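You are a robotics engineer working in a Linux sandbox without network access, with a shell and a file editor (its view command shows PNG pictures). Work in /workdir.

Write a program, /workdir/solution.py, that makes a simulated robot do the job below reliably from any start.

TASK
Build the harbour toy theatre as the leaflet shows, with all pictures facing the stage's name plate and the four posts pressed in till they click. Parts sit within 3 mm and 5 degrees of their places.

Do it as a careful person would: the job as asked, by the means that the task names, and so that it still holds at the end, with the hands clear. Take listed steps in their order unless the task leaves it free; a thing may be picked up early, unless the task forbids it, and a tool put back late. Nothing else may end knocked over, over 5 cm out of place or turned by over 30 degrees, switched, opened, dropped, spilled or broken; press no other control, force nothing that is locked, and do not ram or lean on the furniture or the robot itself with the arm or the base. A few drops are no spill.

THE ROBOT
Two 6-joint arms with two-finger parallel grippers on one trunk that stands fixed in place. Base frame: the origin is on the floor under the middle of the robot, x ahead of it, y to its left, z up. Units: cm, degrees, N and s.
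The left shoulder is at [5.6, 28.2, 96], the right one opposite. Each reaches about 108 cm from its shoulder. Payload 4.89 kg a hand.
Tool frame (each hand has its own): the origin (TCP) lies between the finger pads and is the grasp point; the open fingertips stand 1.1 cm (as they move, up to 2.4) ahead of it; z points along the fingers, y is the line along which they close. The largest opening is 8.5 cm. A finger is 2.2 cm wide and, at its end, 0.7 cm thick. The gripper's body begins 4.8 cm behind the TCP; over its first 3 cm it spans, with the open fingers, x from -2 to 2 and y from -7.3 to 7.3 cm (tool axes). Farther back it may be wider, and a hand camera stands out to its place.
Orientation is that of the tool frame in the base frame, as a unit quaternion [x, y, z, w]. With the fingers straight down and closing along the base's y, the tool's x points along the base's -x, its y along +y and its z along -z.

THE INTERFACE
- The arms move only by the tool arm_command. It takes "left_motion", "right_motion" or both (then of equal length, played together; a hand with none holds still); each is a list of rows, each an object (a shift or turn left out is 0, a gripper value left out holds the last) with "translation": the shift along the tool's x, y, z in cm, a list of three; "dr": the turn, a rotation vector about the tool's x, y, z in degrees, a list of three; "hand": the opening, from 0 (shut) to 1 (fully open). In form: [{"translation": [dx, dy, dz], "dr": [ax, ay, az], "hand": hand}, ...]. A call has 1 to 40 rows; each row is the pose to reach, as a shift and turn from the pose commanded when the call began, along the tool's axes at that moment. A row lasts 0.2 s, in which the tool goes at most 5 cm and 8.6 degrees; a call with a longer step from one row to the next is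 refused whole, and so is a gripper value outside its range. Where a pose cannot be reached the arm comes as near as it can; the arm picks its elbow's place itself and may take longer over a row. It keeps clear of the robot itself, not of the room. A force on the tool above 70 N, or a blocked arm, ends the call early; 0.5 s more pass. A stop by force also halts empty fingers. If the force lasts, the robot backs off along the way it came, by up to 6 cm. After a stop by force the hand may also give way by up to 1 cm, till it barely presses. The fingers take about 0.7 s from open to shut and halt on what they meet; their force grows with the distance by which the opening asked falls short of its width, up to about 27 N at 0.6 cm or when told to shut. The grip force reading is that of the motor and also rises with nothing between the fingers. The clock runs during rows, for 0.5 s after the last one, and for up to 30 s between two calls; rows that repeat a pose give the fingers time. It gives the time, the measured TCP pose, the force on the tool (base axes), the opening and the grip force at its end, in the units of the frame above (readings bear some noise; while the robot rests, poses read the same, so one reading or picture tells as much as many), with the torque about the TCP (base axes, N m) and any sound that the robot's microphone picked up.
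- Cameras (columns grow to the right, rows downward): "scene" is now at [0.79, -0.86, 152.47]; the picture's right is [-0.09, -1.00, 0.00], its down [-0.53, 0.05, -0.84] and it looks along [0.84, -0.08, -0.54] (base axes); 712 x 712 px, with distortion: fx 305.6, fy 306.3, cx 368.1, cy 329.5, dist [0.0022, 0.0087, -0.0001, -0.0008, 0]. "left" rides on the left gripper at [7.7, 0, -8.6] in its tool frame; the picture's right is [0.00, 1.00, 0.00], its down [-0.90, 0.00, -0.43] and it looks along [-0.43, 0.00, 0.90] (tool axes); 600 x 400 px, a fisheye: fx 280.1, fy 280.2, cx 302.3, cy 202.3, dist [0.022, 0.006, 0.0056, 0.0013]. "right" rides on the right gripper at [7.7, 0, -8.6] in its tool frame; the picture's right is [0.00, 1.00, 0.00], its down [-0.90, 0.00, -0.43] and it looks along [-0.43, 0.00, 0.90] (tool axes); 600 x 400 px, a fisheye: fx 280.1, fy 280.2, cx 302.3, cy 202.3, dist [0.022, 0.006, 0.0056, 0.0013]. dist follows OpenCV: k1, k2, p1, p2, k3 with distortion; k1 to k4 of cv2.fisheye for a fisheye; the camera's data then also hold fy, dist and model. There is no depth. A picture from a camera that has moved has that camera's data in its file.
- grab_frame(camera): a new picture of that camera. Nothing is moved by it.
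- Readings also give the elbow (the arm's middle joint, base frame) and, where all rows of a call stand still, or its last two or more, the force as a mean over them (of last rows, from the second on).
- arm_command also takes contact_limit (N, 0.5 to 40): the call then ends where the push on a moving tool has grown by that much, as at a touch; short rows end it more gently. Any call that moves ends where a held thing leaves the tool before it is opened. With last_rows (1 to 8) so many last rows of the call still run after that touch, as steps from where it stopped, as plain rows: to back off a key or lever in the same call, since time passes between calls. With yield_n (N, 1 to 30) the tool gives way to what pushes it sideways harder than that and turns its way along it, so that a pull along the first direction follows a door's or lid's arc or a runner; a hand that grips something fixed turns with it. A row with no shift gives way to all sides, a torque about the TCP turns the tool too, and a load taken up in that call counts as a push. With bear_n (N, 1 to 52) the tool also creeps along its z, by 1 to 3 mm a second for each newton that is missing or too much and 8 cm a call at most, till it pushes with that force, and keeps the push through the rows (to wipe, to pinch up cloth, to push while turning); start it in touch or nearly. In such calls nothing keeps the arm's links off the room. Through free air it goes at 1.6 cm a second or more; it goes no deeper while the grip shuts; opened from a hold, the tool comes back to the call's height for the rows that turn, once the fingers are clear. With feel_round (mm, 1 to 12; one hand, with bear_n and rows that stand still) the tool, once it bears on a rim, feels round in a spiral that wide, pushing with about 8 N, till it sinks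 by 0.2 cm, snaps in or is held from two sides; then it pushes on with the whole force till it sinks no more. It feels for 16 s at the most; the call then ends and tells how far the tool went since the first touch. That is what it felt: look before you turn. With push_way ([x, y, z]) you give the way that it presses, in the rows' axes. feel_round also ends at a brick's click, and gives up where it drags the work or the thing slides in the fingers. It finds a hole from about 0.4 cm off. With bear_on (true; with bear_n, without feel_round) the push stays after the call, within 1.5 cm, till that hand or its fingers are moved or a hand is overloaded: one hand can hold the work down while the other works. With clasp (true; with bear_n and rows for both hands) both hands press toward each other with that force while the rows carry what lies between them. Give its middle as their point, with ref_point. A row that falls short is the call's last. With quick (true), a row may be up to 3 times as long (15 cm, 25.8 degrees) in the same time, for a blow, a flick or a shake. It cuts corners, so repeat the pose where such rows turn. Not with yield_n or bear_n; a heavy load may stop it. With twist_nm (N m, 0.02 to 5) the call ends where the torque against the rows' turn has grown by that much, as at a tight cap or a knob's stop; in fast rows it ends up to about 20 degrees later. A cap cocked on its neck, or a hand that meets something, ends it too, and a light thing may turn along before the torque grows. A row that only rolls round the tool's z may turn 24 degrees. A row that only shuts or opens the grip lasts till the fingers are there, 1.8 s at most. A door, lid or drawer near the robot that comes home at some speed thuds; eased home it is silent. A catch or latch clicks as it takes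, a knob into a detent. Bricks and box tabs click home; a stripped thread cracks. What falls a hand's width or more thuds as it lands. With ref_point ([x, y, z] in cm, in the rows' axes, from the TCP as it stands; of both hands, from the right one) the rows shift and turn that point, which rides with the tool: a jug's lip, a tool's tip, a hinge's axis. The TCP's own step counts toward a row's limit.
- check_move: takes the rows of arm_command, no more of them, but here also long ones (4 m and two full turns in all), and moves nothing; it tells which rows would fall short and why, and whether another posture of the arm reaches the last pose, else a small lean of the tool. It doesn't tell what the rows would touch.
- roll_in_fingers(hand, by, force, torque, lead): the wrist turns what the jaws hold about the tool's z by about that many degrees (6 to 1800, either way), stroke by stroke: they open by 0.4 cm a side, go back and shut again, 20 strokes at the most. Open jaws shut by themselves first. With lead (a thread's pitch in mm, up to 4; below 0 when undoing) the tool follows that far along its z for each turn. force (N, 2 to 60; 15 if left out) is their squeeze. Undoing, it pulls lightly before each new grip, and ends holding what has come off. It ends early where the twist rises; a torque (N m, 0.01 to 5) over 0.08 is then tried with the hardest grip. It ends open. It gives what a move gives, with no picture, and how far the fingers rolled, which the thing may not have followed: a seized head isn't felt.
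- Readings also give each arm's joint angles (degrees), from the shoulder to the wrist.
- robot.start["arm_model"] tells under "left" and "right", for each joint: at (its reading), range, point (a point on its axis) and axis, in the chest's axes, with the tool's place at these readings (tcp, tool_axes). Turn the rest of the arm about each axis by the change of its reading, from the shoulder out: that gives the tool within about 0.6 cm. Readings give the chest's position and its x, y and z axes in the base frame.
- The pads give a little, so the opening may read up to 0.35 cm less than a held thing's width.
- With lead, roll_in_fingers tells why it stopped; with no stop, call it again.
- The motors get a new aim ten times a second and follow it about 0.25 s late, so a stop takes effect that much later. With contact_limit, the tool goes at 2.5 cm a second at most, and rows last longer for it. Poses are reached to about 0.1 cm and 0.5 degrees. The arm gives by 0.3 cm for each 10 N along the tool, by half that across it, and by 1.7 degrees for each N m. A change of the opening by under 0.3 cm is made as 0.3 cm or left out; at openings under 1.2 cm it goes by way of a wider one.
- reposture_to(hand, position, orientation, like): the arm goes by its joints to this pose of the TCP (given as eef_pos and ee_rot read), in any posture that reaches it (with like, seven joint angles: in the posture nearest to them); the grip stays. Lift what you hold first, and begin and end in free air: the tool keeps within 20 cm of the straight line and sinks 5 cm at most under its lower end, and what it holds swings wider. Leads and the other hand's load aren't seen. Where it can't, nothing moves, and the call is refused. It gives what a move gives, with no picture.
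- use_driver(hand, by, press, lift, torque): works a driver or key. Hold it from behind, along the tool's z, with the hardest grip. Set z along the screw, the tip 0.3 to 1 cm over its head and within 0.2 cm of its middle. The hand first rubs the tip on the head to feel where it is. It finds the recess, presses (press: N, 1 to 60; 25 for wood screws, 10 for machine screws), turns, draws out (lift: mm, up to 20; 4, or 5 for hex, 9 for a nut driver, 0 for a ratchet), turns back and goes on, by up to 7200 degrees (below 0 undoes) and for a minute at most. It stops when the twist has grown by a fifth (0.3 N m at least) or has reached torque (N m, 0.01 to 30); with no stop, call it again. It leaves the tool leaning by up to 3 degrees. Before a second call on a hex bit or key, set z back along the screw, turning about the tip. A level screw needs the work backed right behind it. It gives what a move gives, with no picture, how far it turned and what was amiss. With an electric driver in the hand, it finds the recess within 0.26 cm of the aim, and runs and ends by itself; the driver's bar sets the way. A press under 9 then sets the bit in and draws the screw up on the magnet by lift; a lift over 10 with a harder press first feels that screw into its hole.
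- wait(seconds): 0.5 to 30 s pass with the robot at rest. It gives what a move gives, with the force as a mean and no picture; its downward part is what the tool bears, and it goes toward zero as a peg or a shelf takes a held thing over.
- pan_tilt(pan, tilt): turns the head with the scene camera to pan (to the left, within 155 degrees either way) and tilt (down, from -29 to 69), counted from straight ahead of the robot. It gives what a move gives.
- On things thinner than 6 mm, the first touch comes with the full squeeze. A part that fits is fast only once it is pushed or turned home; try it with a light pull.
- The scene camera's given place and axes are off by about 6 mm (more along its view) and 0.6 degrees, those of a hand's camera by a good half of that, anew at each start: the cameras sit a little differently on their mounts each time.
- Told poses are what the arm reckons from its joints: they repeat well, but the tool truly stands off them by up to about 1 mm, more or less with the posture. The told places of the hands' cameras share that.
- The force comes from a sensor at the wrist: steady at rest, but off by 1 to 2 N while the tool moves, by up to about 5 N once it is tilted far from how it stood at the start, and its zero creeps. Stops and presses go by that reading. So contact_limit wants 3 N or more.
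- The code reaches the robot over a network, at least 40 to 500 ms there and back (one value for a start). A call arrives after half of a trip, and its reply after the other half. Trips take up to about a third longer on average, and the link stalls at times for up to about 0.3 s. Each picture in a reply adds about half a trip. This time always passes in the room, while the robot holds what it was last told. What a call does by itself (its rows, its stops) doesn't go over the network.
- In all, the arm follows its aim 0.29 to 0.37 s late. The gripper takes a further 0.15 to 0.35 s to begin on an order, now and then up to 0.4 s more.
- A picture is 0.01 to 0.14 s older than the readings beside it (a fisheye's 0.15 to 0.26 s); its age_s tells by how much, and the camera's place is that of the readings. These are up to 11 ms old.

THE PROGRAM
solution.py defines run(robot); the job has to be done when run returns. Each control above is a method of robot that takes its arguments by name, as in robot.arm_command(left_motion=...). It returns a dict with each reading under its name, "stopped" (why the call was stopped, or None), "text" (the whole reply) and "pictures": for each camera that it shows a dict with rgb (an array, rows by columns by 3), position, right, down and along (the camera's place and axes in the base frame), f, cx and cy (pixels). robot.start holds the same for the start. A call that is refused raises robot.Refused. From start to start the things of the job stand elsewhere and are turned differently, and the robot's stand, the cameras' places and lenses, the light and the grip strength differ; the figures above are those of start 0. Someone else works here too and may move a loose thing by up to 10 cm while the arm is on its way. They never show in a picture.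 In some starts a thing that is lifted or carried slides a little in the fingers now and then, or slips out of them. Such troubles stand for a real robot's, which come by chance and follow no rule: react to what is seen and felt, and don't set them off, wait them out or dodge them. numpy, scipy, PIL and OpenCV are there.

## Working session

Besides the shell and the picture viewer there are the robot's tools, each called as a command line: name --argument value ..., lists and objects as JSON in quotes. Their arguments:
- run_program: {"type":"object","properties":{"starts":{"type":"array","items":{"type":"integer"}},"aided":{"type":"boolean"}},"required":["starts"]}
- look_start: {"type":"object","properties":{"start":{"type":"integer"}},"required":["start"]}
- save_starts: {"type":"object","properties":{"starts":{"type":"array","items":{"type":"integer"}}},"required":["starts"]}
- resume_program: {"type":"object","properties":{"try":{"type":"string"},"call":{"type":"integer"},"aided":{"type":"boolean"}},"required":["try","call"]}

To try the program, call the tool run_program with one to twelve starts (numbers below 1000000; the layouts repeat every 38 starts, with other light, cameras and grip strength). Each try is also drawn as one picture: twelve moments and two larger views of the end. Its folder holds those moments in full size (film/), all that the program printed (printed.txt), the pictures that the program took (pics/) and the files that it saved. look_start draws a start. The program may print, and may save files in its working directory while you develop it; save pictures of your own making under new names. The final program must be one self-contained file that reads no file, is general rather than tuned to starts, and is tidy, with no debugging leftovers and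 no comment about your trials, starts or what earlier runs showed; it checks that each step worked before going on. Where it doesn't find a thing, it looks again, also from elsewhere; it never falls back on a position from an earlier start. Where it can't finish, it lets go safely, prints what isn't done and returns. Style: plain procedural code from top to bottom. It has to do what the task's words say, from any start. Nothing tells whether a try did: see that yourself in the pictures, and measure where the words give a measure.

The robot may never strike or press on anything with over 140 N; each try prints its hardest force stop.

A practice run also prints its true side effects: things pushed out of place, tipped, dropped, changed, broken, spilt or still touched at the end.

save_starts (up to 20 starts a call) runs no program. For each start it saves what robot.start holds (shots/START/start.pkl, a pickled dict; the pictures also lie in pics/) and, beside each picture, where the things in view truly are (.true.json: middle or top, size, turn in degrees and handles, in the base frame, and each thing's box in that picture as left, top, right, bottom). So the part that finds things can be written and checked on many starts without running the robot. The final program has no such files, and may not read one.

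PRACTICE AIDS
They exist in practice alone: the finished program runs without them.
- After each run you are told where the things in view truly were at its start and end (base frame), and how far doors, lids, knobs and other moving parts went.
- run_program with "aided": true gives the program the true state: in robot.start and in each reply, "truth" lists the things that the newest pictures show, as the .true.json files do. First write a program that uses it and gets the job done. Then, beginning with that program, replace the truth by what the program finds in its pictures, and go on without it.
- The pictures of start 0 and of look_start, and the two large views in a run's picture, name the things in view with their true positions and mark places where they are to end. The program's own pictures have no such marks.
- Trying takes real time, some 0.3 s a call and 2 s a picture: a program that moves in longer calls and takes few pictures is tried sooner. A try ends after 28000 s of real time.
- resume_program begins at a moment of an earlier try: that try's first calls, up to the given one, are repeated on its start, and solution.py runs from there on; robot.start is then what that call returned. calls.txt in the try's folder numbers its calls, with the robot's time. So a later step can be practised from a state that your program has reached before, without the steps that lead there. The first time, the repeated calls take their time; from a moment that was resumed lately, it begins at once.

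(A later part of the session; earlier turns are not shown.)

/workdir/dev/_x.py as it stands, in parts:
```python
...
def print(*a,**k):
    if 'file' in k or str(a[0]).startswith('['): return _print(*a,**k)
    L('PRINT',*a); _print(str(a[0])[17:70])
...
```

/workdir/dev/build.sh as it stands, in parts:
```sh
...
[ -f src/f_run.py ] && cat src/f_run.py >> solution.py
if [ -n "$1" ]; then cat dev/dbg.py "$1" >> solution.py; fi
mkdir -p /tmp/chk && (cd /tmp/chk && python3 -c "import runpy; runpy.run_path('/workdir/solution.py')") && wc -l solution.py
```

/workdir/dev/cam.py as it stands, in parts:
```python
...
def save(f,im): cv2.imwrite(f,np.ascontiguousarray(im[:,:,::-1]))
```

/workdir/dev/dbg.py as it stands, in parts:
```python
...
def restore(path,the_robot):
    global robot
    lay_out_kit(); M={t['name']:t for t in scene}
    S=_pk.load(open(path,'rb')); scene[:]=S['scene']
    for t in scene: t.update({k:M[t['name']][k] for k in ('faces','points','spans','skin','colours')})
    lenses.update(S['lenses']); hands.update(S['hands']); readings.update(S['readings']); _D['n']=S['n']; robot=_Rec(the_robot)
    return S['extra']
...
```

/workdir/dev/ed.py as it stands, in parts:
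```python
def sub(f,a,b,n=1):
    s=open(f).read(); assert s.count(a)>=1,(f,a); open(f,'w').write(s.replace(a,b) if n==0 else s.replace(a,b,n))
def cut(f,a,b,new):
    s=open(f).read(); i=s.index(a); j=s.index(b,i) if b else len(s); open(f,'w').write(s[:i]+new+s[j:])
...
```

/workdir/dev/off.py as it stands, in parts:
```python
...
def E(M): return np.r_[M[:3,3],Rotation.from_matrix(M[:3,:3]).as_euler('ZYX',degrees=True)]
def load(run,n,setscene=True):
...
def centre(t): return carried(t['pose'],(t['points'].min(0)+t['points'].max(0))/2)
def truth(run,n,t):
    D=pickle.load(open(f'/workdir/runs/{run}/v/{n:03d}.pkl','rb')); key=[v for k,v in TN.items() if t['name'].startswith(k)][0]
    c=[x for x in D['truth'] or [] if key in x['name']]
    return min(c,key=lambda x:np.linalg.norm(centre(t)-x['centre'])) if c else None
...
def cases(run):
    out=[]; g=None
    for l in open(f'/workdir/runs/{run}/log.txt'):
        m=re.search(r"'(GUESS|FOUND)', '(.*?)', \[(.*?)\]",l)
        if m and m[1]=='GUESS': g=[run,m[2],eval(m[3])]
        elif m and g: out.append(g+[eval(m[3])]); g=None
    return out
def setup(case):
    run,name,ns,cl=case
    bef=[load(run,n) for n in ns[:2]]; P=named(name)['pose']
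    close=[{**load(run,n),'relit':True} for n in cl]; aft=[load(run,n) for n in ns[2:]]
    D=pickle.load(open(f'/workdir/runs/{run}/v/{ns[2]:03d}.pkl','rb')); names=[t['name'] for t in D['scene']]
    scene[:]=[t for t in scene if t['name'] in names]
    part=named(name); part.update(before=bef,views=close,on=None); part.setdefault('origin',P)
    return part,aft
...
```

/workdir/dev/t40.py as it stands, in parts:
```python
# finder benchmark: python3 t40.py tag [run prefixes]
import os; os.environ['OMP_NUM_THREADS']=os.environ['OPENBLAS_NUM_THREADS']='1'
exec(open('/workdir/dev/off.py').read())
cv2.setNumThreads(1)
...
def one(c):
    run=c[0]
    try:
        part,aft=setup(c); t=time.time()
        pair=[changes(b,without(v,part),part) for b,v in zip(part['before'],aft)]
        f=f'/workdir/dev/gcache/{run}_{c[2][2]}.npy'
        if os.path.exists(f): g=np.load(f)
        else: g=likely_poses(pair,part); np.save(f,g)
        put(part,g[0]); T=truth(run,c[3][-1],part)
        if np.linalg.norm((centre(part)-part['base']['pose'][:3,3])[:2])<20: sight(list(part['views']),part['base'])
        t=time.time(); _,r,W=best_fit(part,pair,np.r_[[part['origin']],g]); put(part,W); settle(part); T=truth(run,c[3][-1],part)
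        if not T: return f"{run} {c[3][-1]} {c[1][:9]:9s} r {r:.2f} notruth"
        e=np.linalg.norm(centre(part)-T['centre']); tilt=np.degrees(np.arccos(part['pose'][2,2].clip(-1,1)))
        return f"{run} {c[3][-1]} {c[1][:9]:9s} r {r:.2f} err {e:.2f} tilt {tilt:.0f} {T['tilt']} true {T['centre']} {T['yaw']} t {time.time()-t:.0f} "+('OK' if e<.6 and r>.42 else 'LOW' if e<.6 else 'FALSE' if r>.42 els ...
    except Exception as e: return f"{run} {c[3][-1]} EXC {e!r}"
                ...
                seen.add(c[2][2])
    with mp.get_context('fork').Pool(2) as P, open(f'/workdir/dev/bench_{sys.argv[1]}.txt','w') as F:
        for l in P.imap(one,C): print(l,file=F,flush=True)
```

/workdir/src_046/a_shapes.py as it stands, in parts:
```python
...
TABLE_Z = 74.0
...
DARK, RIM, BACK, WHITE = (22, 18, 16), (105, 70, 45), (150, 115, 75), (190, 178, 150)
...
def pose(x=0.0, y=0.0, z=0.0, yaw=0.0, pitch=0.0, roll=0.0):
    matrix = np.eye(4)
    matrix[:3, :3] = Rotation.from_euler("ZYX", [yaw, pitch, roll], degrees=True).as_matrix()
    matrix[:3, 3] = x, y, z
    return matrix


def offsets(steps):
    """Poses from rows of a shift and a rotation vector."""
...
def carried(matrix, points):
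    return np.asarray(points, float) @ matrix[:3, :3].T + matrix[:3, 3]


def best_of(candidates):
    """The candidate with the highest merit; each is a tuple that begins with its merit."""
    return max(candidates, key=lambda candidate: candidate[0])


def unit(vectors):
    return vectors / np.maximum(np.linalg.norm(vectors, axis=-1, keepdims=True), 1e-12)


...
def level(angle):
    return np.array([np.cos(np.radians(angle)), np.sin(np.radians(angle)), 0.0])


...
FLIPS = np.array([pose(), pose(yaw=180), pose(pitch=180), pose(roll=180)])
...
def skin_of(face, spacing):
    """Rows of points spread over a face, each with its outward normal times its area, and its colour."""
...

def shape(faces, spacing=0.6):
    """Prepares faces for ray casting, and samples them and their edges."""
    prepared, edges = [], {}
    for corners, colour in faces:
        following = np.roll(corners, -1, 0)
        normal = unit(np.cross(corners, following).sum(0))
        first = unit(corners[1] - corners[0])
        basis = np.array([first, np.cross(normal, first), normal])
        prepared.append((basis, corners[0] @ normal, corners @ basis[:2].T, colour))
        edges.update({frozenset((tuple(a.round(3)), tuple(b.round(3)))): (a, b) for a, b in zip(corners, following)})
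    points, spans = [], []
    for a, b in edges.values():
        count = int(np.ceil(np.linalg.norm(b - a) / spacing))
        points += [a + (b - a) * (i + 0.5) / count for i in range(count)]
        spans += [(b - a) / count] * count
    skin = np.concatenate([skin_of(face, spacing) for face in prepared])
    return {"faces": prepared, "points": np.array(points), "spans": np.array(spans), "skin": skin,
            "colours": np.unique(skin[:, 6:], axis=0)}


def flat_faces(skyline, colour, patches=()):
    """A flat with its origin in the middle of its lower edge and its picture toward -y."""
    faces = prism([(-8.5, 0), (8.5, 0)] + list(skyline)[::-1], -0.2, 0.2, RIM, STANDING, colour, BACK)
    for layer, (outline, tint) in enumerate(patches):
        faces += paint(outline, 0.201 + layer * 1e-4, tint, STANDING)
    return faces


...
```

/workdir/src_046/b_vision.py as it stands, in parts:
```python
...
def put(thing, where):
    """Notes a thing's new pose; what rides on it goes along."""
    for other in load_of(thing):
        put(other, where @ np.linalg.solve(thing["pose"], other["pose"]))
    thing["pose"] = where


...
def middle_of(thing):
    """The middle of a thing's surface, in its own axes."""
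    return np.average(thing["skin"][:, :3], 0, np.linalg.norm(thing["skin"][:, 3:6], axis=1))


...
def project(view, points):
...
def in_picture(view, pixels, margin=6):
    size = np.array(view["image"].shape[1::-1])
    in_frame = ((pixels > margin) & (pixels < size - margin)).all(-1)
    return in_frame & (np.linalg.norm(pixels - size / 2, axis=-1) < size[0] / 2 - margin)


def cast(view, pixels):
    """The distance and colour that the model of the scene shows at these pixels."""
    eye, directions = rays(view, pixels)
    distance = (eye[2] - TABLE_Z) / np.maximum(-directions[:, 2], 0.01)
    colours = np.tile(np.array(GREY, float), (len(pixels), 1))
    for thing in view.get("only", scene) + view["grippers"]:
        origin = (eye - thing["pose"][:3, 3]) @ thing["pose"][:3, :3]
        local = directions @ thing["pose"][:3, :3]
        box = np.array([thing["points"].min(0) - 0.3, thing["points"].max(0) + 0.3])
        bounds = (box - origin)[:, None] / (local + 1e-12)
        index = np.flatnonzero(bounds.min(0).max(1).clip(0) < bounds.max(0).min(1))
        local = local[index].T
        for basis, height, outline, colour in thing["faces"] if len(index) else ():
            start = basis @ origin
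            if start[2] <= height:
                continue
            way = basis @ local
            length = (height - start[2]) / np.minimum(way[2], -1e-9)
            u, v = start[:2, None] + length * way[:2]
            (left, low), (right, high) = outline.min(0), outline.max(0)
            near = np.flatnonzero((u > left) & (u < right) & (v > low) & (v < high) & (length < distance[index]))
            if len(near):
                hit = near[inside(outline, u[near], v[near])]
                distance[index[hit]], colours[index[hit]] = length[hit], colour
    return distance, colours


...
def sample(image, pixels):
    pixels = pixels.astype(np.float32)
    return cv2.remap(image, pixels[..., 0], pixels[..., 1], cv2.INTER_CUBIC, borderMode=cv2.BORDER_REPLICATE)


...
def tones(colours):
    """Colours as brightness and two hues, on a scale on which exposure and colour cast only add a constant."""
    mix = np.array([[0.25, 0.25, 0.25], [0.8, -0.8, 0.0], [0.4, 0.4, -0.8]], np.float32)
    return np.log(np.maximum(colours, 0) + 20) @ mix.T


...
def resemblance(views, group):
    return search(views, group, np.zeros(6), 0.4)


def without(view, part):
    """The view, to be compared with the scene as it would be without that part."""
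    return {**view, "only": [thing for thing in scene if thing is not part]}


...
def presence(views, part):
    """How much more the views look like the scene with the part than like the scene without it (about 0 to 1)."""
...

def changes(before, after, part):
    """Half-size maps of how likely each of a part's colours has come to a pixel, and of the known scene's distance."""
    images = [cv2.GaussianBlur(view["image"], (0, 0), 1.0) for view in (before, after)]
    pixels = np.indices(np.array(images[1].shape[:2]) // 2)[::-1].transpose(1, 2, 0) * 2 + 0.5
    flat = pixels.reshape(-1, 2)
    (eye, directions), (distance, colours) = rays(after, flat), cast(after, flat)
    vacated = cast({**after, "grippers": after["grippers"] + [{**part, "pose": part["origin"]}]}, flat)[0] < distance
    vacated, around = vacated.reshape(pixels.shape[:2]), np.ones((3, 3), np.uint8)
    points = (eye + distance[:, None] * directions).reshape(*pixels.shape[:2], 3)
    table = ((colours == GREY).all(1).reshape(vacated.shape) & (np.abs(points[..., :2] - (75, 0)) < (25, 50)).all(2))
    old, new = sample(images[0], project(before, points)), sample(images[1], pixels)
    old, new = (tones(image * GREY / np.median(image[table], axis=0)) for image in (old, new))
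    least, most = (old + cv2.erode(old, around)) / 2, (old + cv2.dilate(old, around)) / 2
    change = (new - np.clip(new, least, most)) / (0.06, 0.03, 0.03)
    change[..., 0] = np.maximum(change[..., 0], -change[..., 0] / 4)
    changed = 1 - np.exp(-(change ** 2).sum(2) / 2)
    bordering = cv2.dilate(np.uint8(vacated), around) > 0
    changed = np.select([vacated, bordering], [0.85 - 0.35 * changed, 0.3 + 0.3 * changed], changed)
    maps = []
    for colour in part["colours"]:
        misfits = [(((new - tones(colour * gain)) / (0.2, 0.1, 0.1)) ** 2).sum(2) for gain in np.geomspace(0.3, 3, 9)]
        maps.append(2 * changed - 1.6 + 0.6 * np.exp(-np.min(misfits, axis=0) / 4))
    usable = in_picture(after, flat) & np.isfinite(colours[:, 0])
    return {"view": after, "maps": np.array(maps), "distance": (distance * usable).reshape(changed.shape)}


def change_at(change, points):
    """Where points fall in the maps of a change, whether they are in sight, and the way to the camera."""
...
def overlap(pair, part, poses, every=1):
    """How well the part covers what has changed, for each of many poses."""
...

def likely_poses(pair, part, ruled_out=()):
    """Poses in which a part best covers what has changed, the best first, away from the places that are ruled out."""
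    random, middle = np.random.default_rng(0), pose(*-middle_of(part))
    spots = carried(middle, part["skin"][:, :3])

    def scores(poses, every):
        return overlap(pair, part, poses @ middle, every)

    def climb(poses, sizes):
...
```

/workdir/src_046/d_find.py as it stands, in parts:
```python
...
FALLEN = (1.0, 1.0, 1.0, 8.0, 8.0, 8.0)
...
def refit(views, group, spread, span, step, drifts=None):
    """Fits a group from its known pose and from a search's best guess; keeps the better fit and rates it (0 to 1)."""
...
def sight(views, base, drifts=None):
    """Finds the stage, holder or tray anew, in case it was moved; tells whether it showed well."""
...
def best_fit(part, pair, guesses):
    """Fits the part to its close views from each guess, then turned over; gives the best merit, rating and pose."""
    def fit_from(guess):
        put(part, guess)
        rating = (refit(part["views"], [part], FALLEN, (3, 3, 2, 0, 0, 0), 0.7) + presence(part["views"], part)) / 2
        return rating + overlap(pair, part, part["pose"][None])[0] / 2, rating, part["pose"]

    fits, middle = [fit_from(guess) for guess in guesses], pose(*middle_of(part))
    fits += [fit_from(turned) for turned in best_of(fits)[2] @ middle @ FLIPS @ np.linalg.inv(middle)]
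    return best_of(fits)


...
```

View /tmp/a.png

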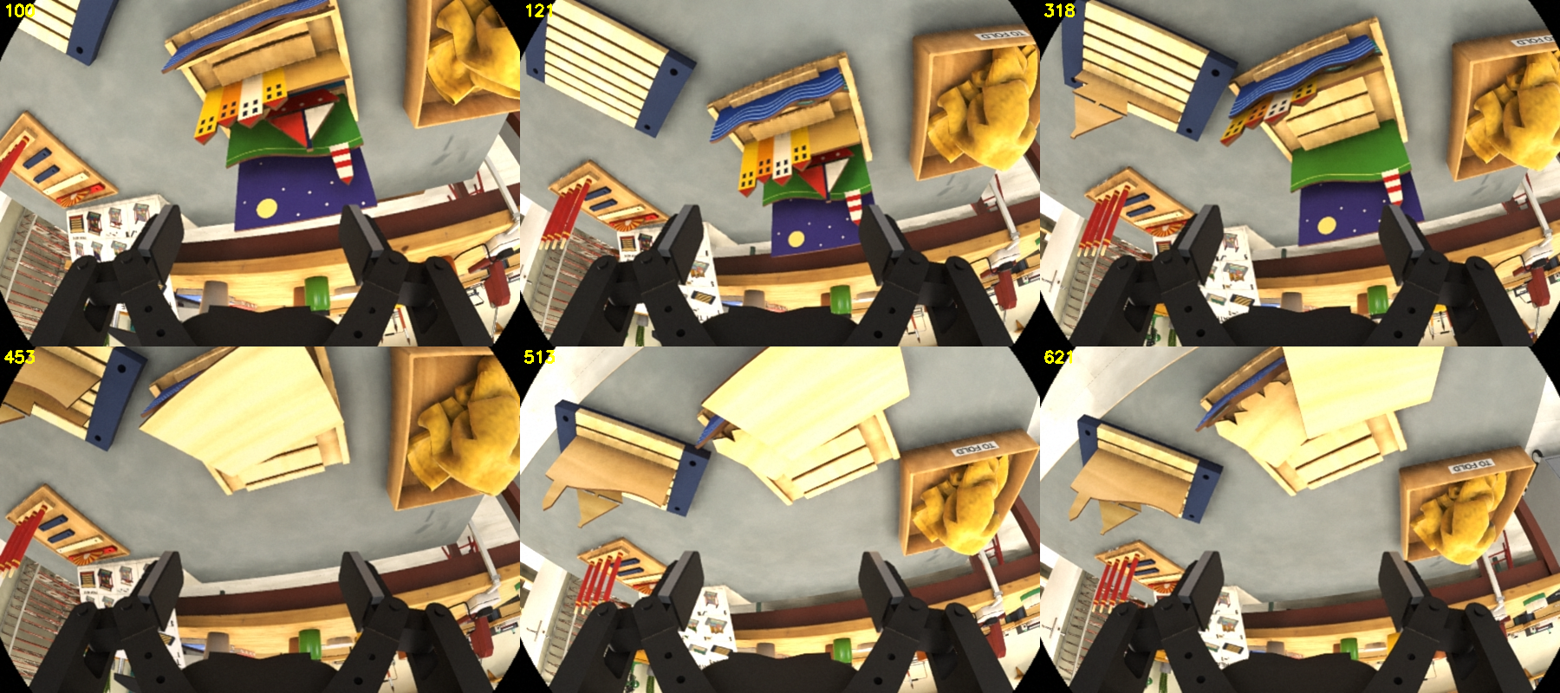

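```bash
cd /workdir; cat dev/ed.py; python3 - <<'E'
exec(open('/workdir/dev/ed.py').read())
sub(B,'''                distance[index[hit]], colours[index[hit]] = length[hit], colour
''','''                light = 1 + 0.45 * max(thing["pose"][2, :3] @ basis[2], 0) * (colour == BACK)
                distance[index[hit]], colours[index[hit]] = length[hit], np.multiply(colour, light)
''')
sub(B,'''"""The distance and colour that the model of the scene shows at these pixels."""''','''"""The distance and colour that the model of the scene shows at these pixels; upturned backs catch more light."""''')
s=open('dev/t40.py').read()
s=s.replace("    with mp.get_context","""    def keep(c):
        r,n=c[0],c[3][-1]
        if r=='026_start40': return n<210
        if r=='028_start85': return n<300
        if r in('031_start85','032_start85'): return n in (299,374,425) 
        return r[:3] not in ('035',)
    C=[c for c in C if keep(c)]
    with mp.get_context""")
open('dev/t40.py','w').write(s)
E
python3 dev/t40.py s1 045_start112:3 045_start112:4 045_start111:1099 045_start111:11 045_start114; cat dev/bench_s1.txt
```

```text
def sub(f,a,b,n=1):
    s=open(f).read(); assert s.count(a)>=1,(f,a); open(f,'w').write(s.replace(a,b) if n==0 else s.replace(a,b,n))
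def cut(f,a,b,new):
    s=open(f).read(); i=s.index(a); j=s.index(b,i) if b else len(s); open(f,'w').write(s[:i]+new+s[j:])
A,B,C,D,Ep,F='src/a_shapes.py','src/b_vision.py','src/c_motion.py','src/d_find.py','src/e_parts.py','src/f_run.py'
045_start111 1099 sunburst  r 0.64 err 3.39 tilt 34 73 true [93.2, -33.4, 76.0] -91.0 t 17 FALSE
045_start111 1115 sunburst  r 0.62 err 2.18 tilt 16 72 true [92.6, -33.4, 76.1] -90.0 t 17 FALSE
045_start111 1131 sunburst  r 0.57 err 0.25 tilt 67 66 true [92.2, -33.4, 76.2] -90.0 t 17 OK
045_start111 1151 sunburst  r 0.62 err 2.25 tilt 17 75 true [92.9, -33.0, 75.9] -91.0 t 17 FALSE
045_start111 1167 sunburst  r 0.71 err 3.78 tilt 90 73 true [92.2, -33.1, 76.0] -89.0 t 16 FALSE
045_start112 304 harbour h r 0.74 err 0.07 tilt 0 0 true [71.5, 25.9, 79.4] -87.0 t 18 OK
045_start112 361 lighthous r 0.57 err 0.11 tilt 90 90 true [80.3, 25.1, 76.1] -84.0 t 15 OK
045_start112 383 lighthous r 0.57 err 0.07 tilt 90 90 true [80.3, 25.1, 76.1] -84.0 t 16 OK
045_start112 399 lighthous r 0.18 err 5.65 tilt 95 90 true [80.3, 25.1, 76.1] -84.0 t 14 MISS
045_start112 415 lighthous r 0.26 err 1.89 tilt 92 90 true [80.3, 25.1, 76.1] -84.0 t 15 MISS
045_start112 425 lighthous r 0.59 err 0.11 tilt 90 90 true [80.3, 25.1, 76.1] -84.0 t 15 OK
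045_start114 102 low wave  r 0.66 err 0.13 tilt 90 90 true [70.4, 15.7, 74.2] -109.0 t 16 OK
045_start114 173 sailing b r 0.11 err 10.29 tilt 101 16 true [84.6, 28.6, 81.6] -74.0 t 12 MISS
045_start114 197 sailing b r 0.47 err 0.96 tilt 3 16 true [84.6, 28.6, 81.6] -74.0 t 11 FALSE
045_start114 228 sailing b r 0.18 err 10.51 tilt 82 23 true [85.0, 28.7, 81.4] -66.0 t 11 MISS
045_start114 244 sailing b r 0.06 err 13.62 tilt 105 23 true [85.0, 28.7, 81.4] -66.0 t 13 MISS
045_start114 260 sailing b r 0.13 err 7.61 tilt 87 23 true [85.0, 28.7, 81.4] -66.0 t 9 MISS
```

```bash
cd /workdir; python3 - <<'E'
exec(open('/workdir/dev/ed.py').read())
cut(B,'def likely_poses(',None,'''def edge_maps(image):
    """How clearly an image shows an edge at each pixel (0 to 1), for each of eight ways in which the edge may run."""
    slopes = np.stack(np.gradient(tones(image), axis=(1, 0)), -1)
    along = np.array([np.linalg.norm(slopes @ level(22.5 * n)[:2], axis=2) for n in range(8)])
    return np.tanh((np.roll(along, 4, 0) - 1.5 * along).clip(0) / 0.04)


def new_edges(view, part):
    """Half-size maps, sharp and widened, of the edges in a view that the scene without the part doesn't explain."""
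    pixels = half_size(view)
    distance, colours = cast(without(view, part), pixels.reshape(-1, 2))
    distance, colours = distance.reshape(pixels.shape[:2]), colours.reshape(*pixels.shape[:2], 3)
    seen = edge_maps(sample(cv2.GaussianBlur(view["image"], (0, 0), 1.0), pixels))
    known = edge_maps(cv2.GaussianBlur(np.nan_to_num(colours), (0, 0), 0.8))
    sharp = np.array([cv2.GaussianBlur(layer, (0, 0), 0.7) for layer in (seen - 0.25) * (1 - 0.85 * known)])
    wide = np.array([cv2.GaussianBlur(cv2.dilate(layer, np.ones((3, 3))), (0, 0), 2.0) for layer in sharp])
    usable = in_picture(view, pixels) & np.isfinite(colours[..., 0])
    return {"view": view, "sharp": sharp, "wide": wide, "distance": distance * usable}


def outline_match(edge_sets, part, poses, every=1):
    """How well the outlines of a part's faces lie on unexplained edges, for each of many poses."""
    rims = part["rims"][np.linspace(0, len(part["rims"]) - 1, 450 // every).astype(int)]
    points, spans, normals = (rims[:, n:n + 3] @ poses[:, :3, :3].transpose(0, 2, 1) for n in (0, 3, 6))
    points = points + poses[:, None, :3, 3]
    total = -0.5 * (TABLE_Z - 0.2 - points[..., 2].min(1)).clip(0)
    for edges in edge_sets:
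        cells, in_sight, way = change_at(edges, points)
        along = (project(edges["view"], points + spans) - project(edges["view"], points)) @ (1, 1j)
        layers = (np.angle(along, deg=True) / 22.5).round().astype(int) % 8
        weights = in_sight * ((normals * way).sum(2) > 0) * np.abs(along).clip(0, 5)
        total = total + (edges["sharp" if every == 1 else "wide"][(layers, *cells)] * weights).mean(1)
    return total


def best_poses(rate, evidence, part, poses):
    """Improves the best of many guesses of a part's pose by a rating, coarsely and then finely; the best is first."""
    random, middle = np.random.default_rng(0), pose(*-middle_of(part))
    spots = carried(middle, part["skin"][::len(part["skin"]) // 12, :3])

    def climb(poses, sizes):
        for size in sizes:
            steps = random.normal(size=(len(poses) * 40, 6)) * (random.random((len(poses) * 40, 6)) < 0.5)
            steps[::40] = 0
            tried = np.repeat(poses, 40, 0) @ offsets(steps * size * (1, 1, 1, 9, 9, 9))
            rated = rate(evidence, part, tried @ middle, 3 if size > 0.5 else 1).reshape(-1, 40)
            poses = tried[rated.argmax(1) + 40 * np.arange(len(poses))]
        return poses, rated.max(1)

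    def distinct(poses, rated, count, gap):
        order, kept = np.argsort(-rated), []
        marks = (spots @ poses[:, :3, :3].transpose(0, 2, 1) + poses[:, None, :3, 3])[order]
        while len(kept) < count and len(order):
            kept.append(poses[order[0]])
            far = np.linalg.norm(marks - marks[0], axis=2).mean(1) > gap
            order, marks = order[far], marks[far]
        return np.array(kept)

    rated = np.concatenate([rate(evidence, part, some, 3) for some in np.array_split(poses, 12)])
    poses = distinct(poses @ np.linalg.inv(middle), rated, 48, 3.0)
    poses = distinct(*climb(poses, np.geomspace(2.5, 0.55, 14)), 6, 3.0)
    poses, rated = climb((poses[:, None] @ FLIPS).reshape(-1, 4, 4), np.geomspace(1.5, 0.1, 20))
    return distinct(poses, rated, 8, 0.8) @ middle


def likely_poses(pair, part, ruled_out=()):
    """Poses in which a part best covers what has changed, the best first, away from the places that are ruled out."""
    random = np.random.default_rng(0)
    anchors = np.c_[random.uniform((44, -55), (105, 45), (600000, 2)), TABLE_Z + 0.3 + 22 * random.random(600000) ** 3]
    support = 0
    for change in pair:
        cells, in_sight, _ = change_at(change, anchors)
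        support = support + cv2.GaussianBlur(change["maps"].max(0), (0, 0), 0.8)[cells] * in_sight
    for spot in ruled_out:
        support = support - 2 * (np.linalg.norm((anchors - spot)[:, :2], axis=1) < 16)
    anchors = anchors[random.choice(np.argsort(-support)[:600], 24000)]
    poses = offsets(np.c_[anchors, np.zeros((len(anchors), 2)), random.uniform(0, 360, len(anchors))])
    resting = Rotation.create_group("O")[random.integers(24, size=len(poses) // 2)]
    leaning = Rotation.random(len(poses) // 2, random)
    poses[:, :3, :3] = poses[:, :3, :3] @ np.r_[resting.as_matrix(), leaning.as_matrix()]
    poses[:, :3, 3] -= np.einsum("nij,nj->ni", poses[:, :3, :3], random.choice(part["skin"][:, :3], len(poses)))
    return best_poses(overlap, pair, part, poses)


def outlined_poses(views, part, guesses):
    """Poses near the guesses, rolled over or not, in which a part's outline shows; this finds bare wood on wood."""
    random, middle = np.random.default_rng(0), pose(*middle_of(part))
    shaken = offsets(random.normal(size=(12000, 6)) * (2.5, 2.5, 2.5, 10, 10, 10))
    rolled = offsets(np.outer(random.uniform(-1, 1, len(shaken)) ** 3, (0, 0, 0, 180, 0, 0)))
    poses = random.choice(guesses, len(shaken)) @ middle @ shaken @ rolled @ np.linalg.inv(middle)
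    return best_poses(outline_match, [new_edges(view, part) for view in views], part, poses)[:3]


''')
sub(B,'''def changes(before, after, part):''','''def half_size(view):
    """A grid of pixels that samples a view at half its size."""
    return np.indices(np.array(view["image"].shape[:2]) // 2)[::-1].transpose(1, 2, 0) * 2 + 0.5


def changes(before, after, part):''')
sub(B,'''    pixels = np.indices(np.array(images[1].shape[:2]) // 2)[::-1].transpose(1, 2, 0) * 2 + 0.5
''','''    pixels = half_size(after)
''')
cut(A,'def shape(','def flat_faces(','''def along_edge(start, end, spacing):
    """Rows of points spread along an edge, each with the span that it stands for."""
    count = int(np.ceil(np.linalg.norm(end - start) / spacing))
    return [np.r_[start + (end - start) * (i + 0.5) / count, (end - start) / count] for i in range(count)]


def shape(faces, spacing=0.6):
    """Prepares faces for ray casting, and samples them, their edges, and each face's rim with that face's normal."""
    prepared, edges, rims = [], {}, []
    for corners, colour in faces:
        following = np.roll(corners, -1, 0)
        normal = unit(np.cross(corners, following).sum(0))
        first = unit(corners[1] - corners[0])
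        basis = np.array([first, np.cross(normal, first), normal])
        prepared.append((basis, corners[0] @ normal, corners @ basis[:2].T, colour))
        for a, b in zip(corners, following):
            rows = edges[frozenset((tuple(a.round(3)), tuple(b.round(3))))] = along_edge(a, b, spacing)
            rims += [np.r_[row, normal] for row in rows]
    rows = np.array(list(itertools.chain(*edges.values())))
    skin = np.concatenate([skin_of(face, spacing) for face in prepared])
    return {"faces": prepared, "points": rows[:, :3], "spans": rows[:, 3:], "rims": np.array(rims), "skin": skin,
            "colours": np.unique(skin[:, 6:], axis=0)}


''')
sub(D,'''    fits, middle = [fit_from(guess) for guess in guesses], pose(*middle_of(part))
''','''    fits, middle = [fit_from(guess) for guess in guesses], pose(*middle_of(part))
    seeds = [part["origin"], best_of(fits)[2]] * 4 + list(guesses)
    fits += [fit_from(guess) for guess in outlined_poses(part["views"], part, seeds)]
''')
for f in ('dev/dbg.py',):
    sub(f,"'faces','points','spans','skin'","'faces','points','spans','rims','skin'",0)
E
cat > dev/t41.py <<'E'
# outline search details: t41.py run:n ...
import os; os.environ['OMP_NUM_THREADS']=os.environ['OPENBLAS_NUM_THREADS']='1'
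exec(open('/workdir/dev/off.py').read())
import multiprocessing as mp
def one(a):
    run,n=a.split(':'); c=[c for c in cases(run) if c[3][-1]==int(n)][0]; out=[]
    part,aft=setup(c); pair=[changes(b,without(v,part),part) for b,v in zip(part['before'],aft)]
    g=np.load(f'/workdir/dev/gcache/{run}_{c[2][2]}.npy'); put(part,g[0]); sight(list(part['views']),part['base'])
    T=truth(run,c[3][-1],part); t=time.time()
    P=outlined_poses(part['views'],part,[part['origin']]*6+list(g)); ES=[new_edges(v,part) for v in part['views']]
    out.append(f"{a} {T['centre']} {T['yaw']} {T['tilt']} t {time.time()-t:.0f}")
    for W in P:
        put(part,W); s=f"   {outline_match(ES,part,W[None])} {centre(part)} {E(W)[3:].round()}"
        r=refit(part['views'],[part],FALLEN,(3,3,2,0,0,0),.7); p=presence(part['views'],part)
        out.append(s+f" -> {r:.2f} {p:.2f} {outline_match(ES,part,part['pose'][None])} err {np.linalg.norm(centre(part)-T['centre']):.2f} {E(part['pose'])[3:].round()}")
    return '\n'.join(out)
with mp.get_context('fork').Pool(2) as P:
    for l in P.imap(one,sys.argv[1:]): print(l,flush=True)
E
python3 dev/t41.py 045_start111:{1099,1115,1151,1167} 045_start112:{399,415} 045_start114:{173,197,203,228,244,250,260,266}
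```

```text
045_start111:1099 [93.2, -33.4, 76.0] -91.0 73 t 17
   [3.43] [ 93.98 -33.48  77.11] [ 90.  -0. -33.] -> 0.30 0.17 [3.15] err 1.42 [ 89.  -0. -29.]
   [3.3] [ 94.82 -33.51  77.07] [-90.   1.  12.] -> 0.37 0.29 [2.82] err 1.75 [-91.  -0.  14.]
   [3.16] [ 94.98 -33.18  75.72] [ -90.   -1. -154.] -> 0.50 0.58 [1.74] err 3.02 [ -91.    0. -159.]
045_start111:1115 [92.6, -33.4, 76.1] -90.0 72 t 17
   [2.86] [ 93.53 -33.51  76.76] [ 89.   1. -35.] -> 0.28 -0.03 [2.54] err 1.25 [ 90.  -1. -30.]
   [2.81] [ 93.99 -33.39  76.24] [ -92.   -3. -145.] -> 0.41 0.35 [2.28] err 2.12 [ -93.   -7. -155.]
   [2.76] [ 94.1  -32.98  76.12] [ -88.    2. -155.] -> 0.52 0.35 [1.16] err 3.18 [ -90.    0. -158.]
045_start111:1151 [92.9, -33.0, 75.9] -91.0 75 t 17
   [2.98] [ 93.04 -32.77  75.65] [  88.    2. -126.] -> 0.55 0.04 [2.59] err 0.77 [  89.   -0. -123.]
   [2.94] [ 93.57 -33.06  77.24] [ 89.  -0. -36.] -> 0.31 0.05 [2.6] err 1.60 [ 89.  -0. -32.]
   [2.87] [ 92.48 -32.8   76.62] [-91.   1. 126.] -> 0.68 0.22 [2.39] err 0.53 [-91.   0. 123.]
045_start111:1167 [92.2, -33.1, 76.0] -89.0 73 t 16
   [3.06] [ 92.64 -33.21  75.28] [  91.   -1. -111.] -> 0.54 0.01 [2.18] err 0.59 [  91.    0. -123.]
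   [2.98] [ 92.38 -33.09  75.75] [-89.   1. 110.] -> 0.60 0.20 [2.17] err 0.50 [-89.  -0. 123.]
   [2.96] [ 96.12 -33.26  76.03] [-89.   2. -77.] -> 0.54 0.58 [2.7] err 3.83 [-89.  -0. -91.]
045_start112:399 [80.3, 25.1, 76.1] -84.0 90 t 19
   [1.56] [99.58 26.42 91.7 ] [104.  -4. -74.] -> 0.18 0.13 [0.06] err 27.56 [101.  -1. -76.]
   [1.54] [99.5  27.71 91.47] [-95.  -5.  54.] -> 0.15 0.15 [1.06] err 25.25 [-92.  -2.  62.]
   [1.15] [80.35 25.16 75.98] [-84.  -0.  88.] -> 0.73 0.43 [1.] err 0.08 [-84.   0.  89.]
045_start112:415 [80.3, 25.1, 76.1] -84.0 90 t 17
   [1.49] [99.88 23.14 92.18] [ 76.   7. 118.] -> 0.27 -0.21 [0.55] err 22.32 [ 75.   6. 112.]
   [1.08] [80.43 25.14 75.87] [-84.   2.  88.] -> 0.71 0.42 [1.07] err 0.08 [-84.   0.  89.]
   [0.47] [85.43 26.26 75.03] [103.   1.  98.] -> 0.35 0.20 [-0.03] err 5.59 [105.   4.  96.]
045_start114:173 [84.6, 28.6, 81.6] -74.0 16 t 16
   [1.27] [86.73 23.94 80.53] [ -83.  -47. -170.] -> 0.31 -0.04 [0.82] err 5.28 [ -81.  -46. -170.]
   [1.23] [86.29 27.27 77.33] [ 99.  35. 172.] -> 0.32 -0.02 [0.93] err 5.12 [ 99.  36. 169.]
   [1.22] [85.4  28.38 81.9 ] [104.  -3.  -9.] -> 0.19 0.01 [0.54] err 2.33 [108.  -1.  -5.]
045_start114:197 [84.6, 28.6, 81.6] -74.0 16 t 17
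   [1.39] [89.07 32.6  82.79] [124. -47. 157.] -> 0.16 -0.30 [0.53] err 6.06 [127. -49. 155.]
   [1.31] [88.65 33.17 83.39] [124. -49. 155.] -> 0.64 -0.12 [0.3] err 5.67 [122. -47. 158.]
   [1.31] [88.78 33.63 82.49] [122. -41. 159.] -> 0.07 -0.41 [0.95] err 6.90 [124. -46. 158.]
045_start114:203 [84.6, 28.6, 81.6] -74.0 16 t 18
   [1.23] [83.31 28.39 82.19] [-78.  -2.   2.] -> 0.20 -0.35 [1.1] err 1.36 [-79.   4.   5.]
   [1.11] [85.07 29.02 81.59] [-70.   1.  23.] -> 0.48 0.16 [1.02] err 0.53 [-71.  -1.  18.]
   [1.07] [93.59 33.06 83.85] [105. -16. 127.] -> 0.24 -0.48 [0.59] err 10.72 [116. -29. 121.]
045_start114:228 [85.0, 28.7, 81.4] -66.0 23 t 17
   [1.24] [85.95 29.01 81.72] [110.   0. -10.] -> 0.17 0.01 [0.35] err 3.33 [112.   1. -13.]
   [1.23] [84.9  29.41 81.45] [117.   7.  -8.] -> 0.23 0.06 [0.37] err 2.64 [115.   2.  -9.]
   [1.17] [85.49 29.83 82.15] [111.  -0. -10.] -> 0.19 -0.00 [0.27] err 2.65 [113.  -4. -12.]
045_start114:244 [85.0, 28.7, 81.4] -66.0 23 t 16
   [1.48] [89.07 32.51 83.33] [125. -51. 156.] -> 0.18 -0.28 [1.23] err 5.74 [123. -53. 156.]
   [1.42] [92.24 31.94 85.38] [130. -45. 148.] -> 0.15 -0.35 [0.99] err 8.72 [131. -46. 148.]
   [1.41] [89.08 32.58 83.41] [123. -42. 160.] -> 0.13 -0.41 [0.87] err 6.47 [123. -40. 161.]
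045_start114:250 [85.0, 28.7, 81.4] -66.0 23 t 17
   [1.21] [85.06 28.95 81.66] [-66.  -0.  23.] -> 0.63 0.22 [1.19] err 0.17 [-67.  -0.  23.]
   [0.97] [93.16 32.13 85.31] [-76.   5.  12.] -> 0.13 -0.33 [-0.05] err 9.42 [-73.   6.   8.]
   [0.95] [92.6  35.29 84.81] [106.  -9. -12.] -> 0.19 -0.42 [0.48] err 10.39 [104.  -9. -13.]
045_start114:260 [85.0, 28.7, 81.4] -66.0 23 t 18
   [1.53] [92.01 49.29 83.64] [158. -52. 106.] -> 0.24 0.20 [1.47] err 21.79 [161. -53. 103.]
   [1.15] [85.9  28.6  82.44] [112.  -5. -11.] -> 0.20 -0.11 [0.54] err 1.90 [112. -10. -11.]
   [1.1] [86.16 28.52 81.43] [112.  -2. -11.] -> 0.18 -0.00 [0.77] err 2.24 [113.  -2. -10.]
045_start114:266 [85.0, 28.7, 81.4] -66.0 23 t 18
   [1.87] [83.81 40.16 82.71] [ 9.  9. 22.] -> 0.26 -0.17 [0.55] err 8.92 [11. 11. 15.]
   [1.7] [80.25 42.31 78.14] [  11.   19. -155.] -> 0.16 -0.04 [0.86] err 14.45 [  10.   22. -154.]
   [1.7] [80.59 39.59 83.4 ] [-174.    1.  -21.] -> 0.14 -0.04 [0.82] err 12.22 [-178.   -4.  -24.]
```

```bash
cd /workdir; cat > dev/t42.py <<'E'
import os; os.environ['OMP_NUM_THREADS']=os.environ['OPENBLAS_NUM_THREADS']='1'
exec(open('/workdir/dev/off.py').read())
from PIL import Image
for a,wrong in (('1099',([96.41,-33.56,76.76],89.62,33.8)),('1115',([95.78,-33.55,76.87],89.28,34.7)),('1167',([95.95,-33.14,75.24],90.7,93))):
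    run,n='045_start111',a; c=[c for c in cases(run) if c[3][-1]==int(n)][0]
    part,aft=setup(c); pair=[changes(b,without(v,part),part) for b,v in zip(part['before'],aft)]
    T=truth(run,c[3][-1],part); cen=pose(*-(part['points'].min(0)+part['points'].max(0))/2)
    put(part,pose(*T['centre'],T['yaw'],0,T['tilt'])@cen); sight(list(part['views']),part['base']); ES=[new_edges(v,part) for v in part['views']]; rows=[]
    for W in (pose(*T['centre'],T['yaw'],0,T['tilt'])@cen,pose(*wrong[0],wrong[1],0,wrong[2])@cen):
        put(part,W); s=f"{a} {outline_match(ES,part,W[None])} res {resemblance(part['views'],[part]):.2f} pres {presence(part['views'],part):.2f}"
        r=refit(part['views'],[part],FALLEN,(3,3,2,0,0,0),.7); p=presence(part['views'],part)
        print(s+f" -> {r:.2f} {p:.2f} {outline_match(ES,part,part['pose'][None])} {overlap(pair,part,part['pose'][None])} err {np.linalg.norm(centre(part)-T['centre']):.2f} {E(part['pose'])[3:].round()}")
        if a=='1099':
            g=np.indices((130,340))[::-1].reshape(2,-1).T
            cs=[(project(v,np.array([T['centre']]))[0]-(170,65)).astype(int).clip(0) for v in part['views']]
            if not rows: rows.append(np.concatenate([v['picture']['rgb'][k[1]:k[1]+130,k[0]:k[0]+340] for v,k in zip(part['views'],cs)],1))
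            rows.append(np.concatenate([np.nan_to_num(cast(v,(g+k).astype(float))[1]).reshape(130,340,3).astype(np.uint8) for v,k in zip(part['views'],cs)],1))
    if rows: Image.fromarray(np.concatenate(rows)).resize((1530,585)).save('/tmp/a.png')
E
python3 dev/t42.py
```

```text
1099 [3.1] res 0.86 pres 0.45 -> 0.85 0.46 [3.14] [-0.12] err 0.18 [-91.  -0.  75.]
1099 [2.19] res 0.71 pres 0.68 -> 0.61 0.67 [2.24] [-0.11] err 3.31 [90. -1. 36.]
1115 [2.28] res 0.83 pres 0.36 -> 0.85 0.36 [2.36] [-0.14] err 0.29 [-90.  -0.  73.]
1115 [1.9] res 0.70 pres 0.72 -> 0.60 0.72 [1.9] [-0.07] err 3.27 [89.  0. 34.]
1167 [2.27] res 0.84 pres 0.29 -> 0.81 0.30 [2.37] [-0.1] err 0.13 [-89.  -0.  73.]
1167 [2.36] res 0.80 pres 0.63 -> 0.69 0.63 [2.36] [-0.07] err 3.82 [91.  0. 92.]
```

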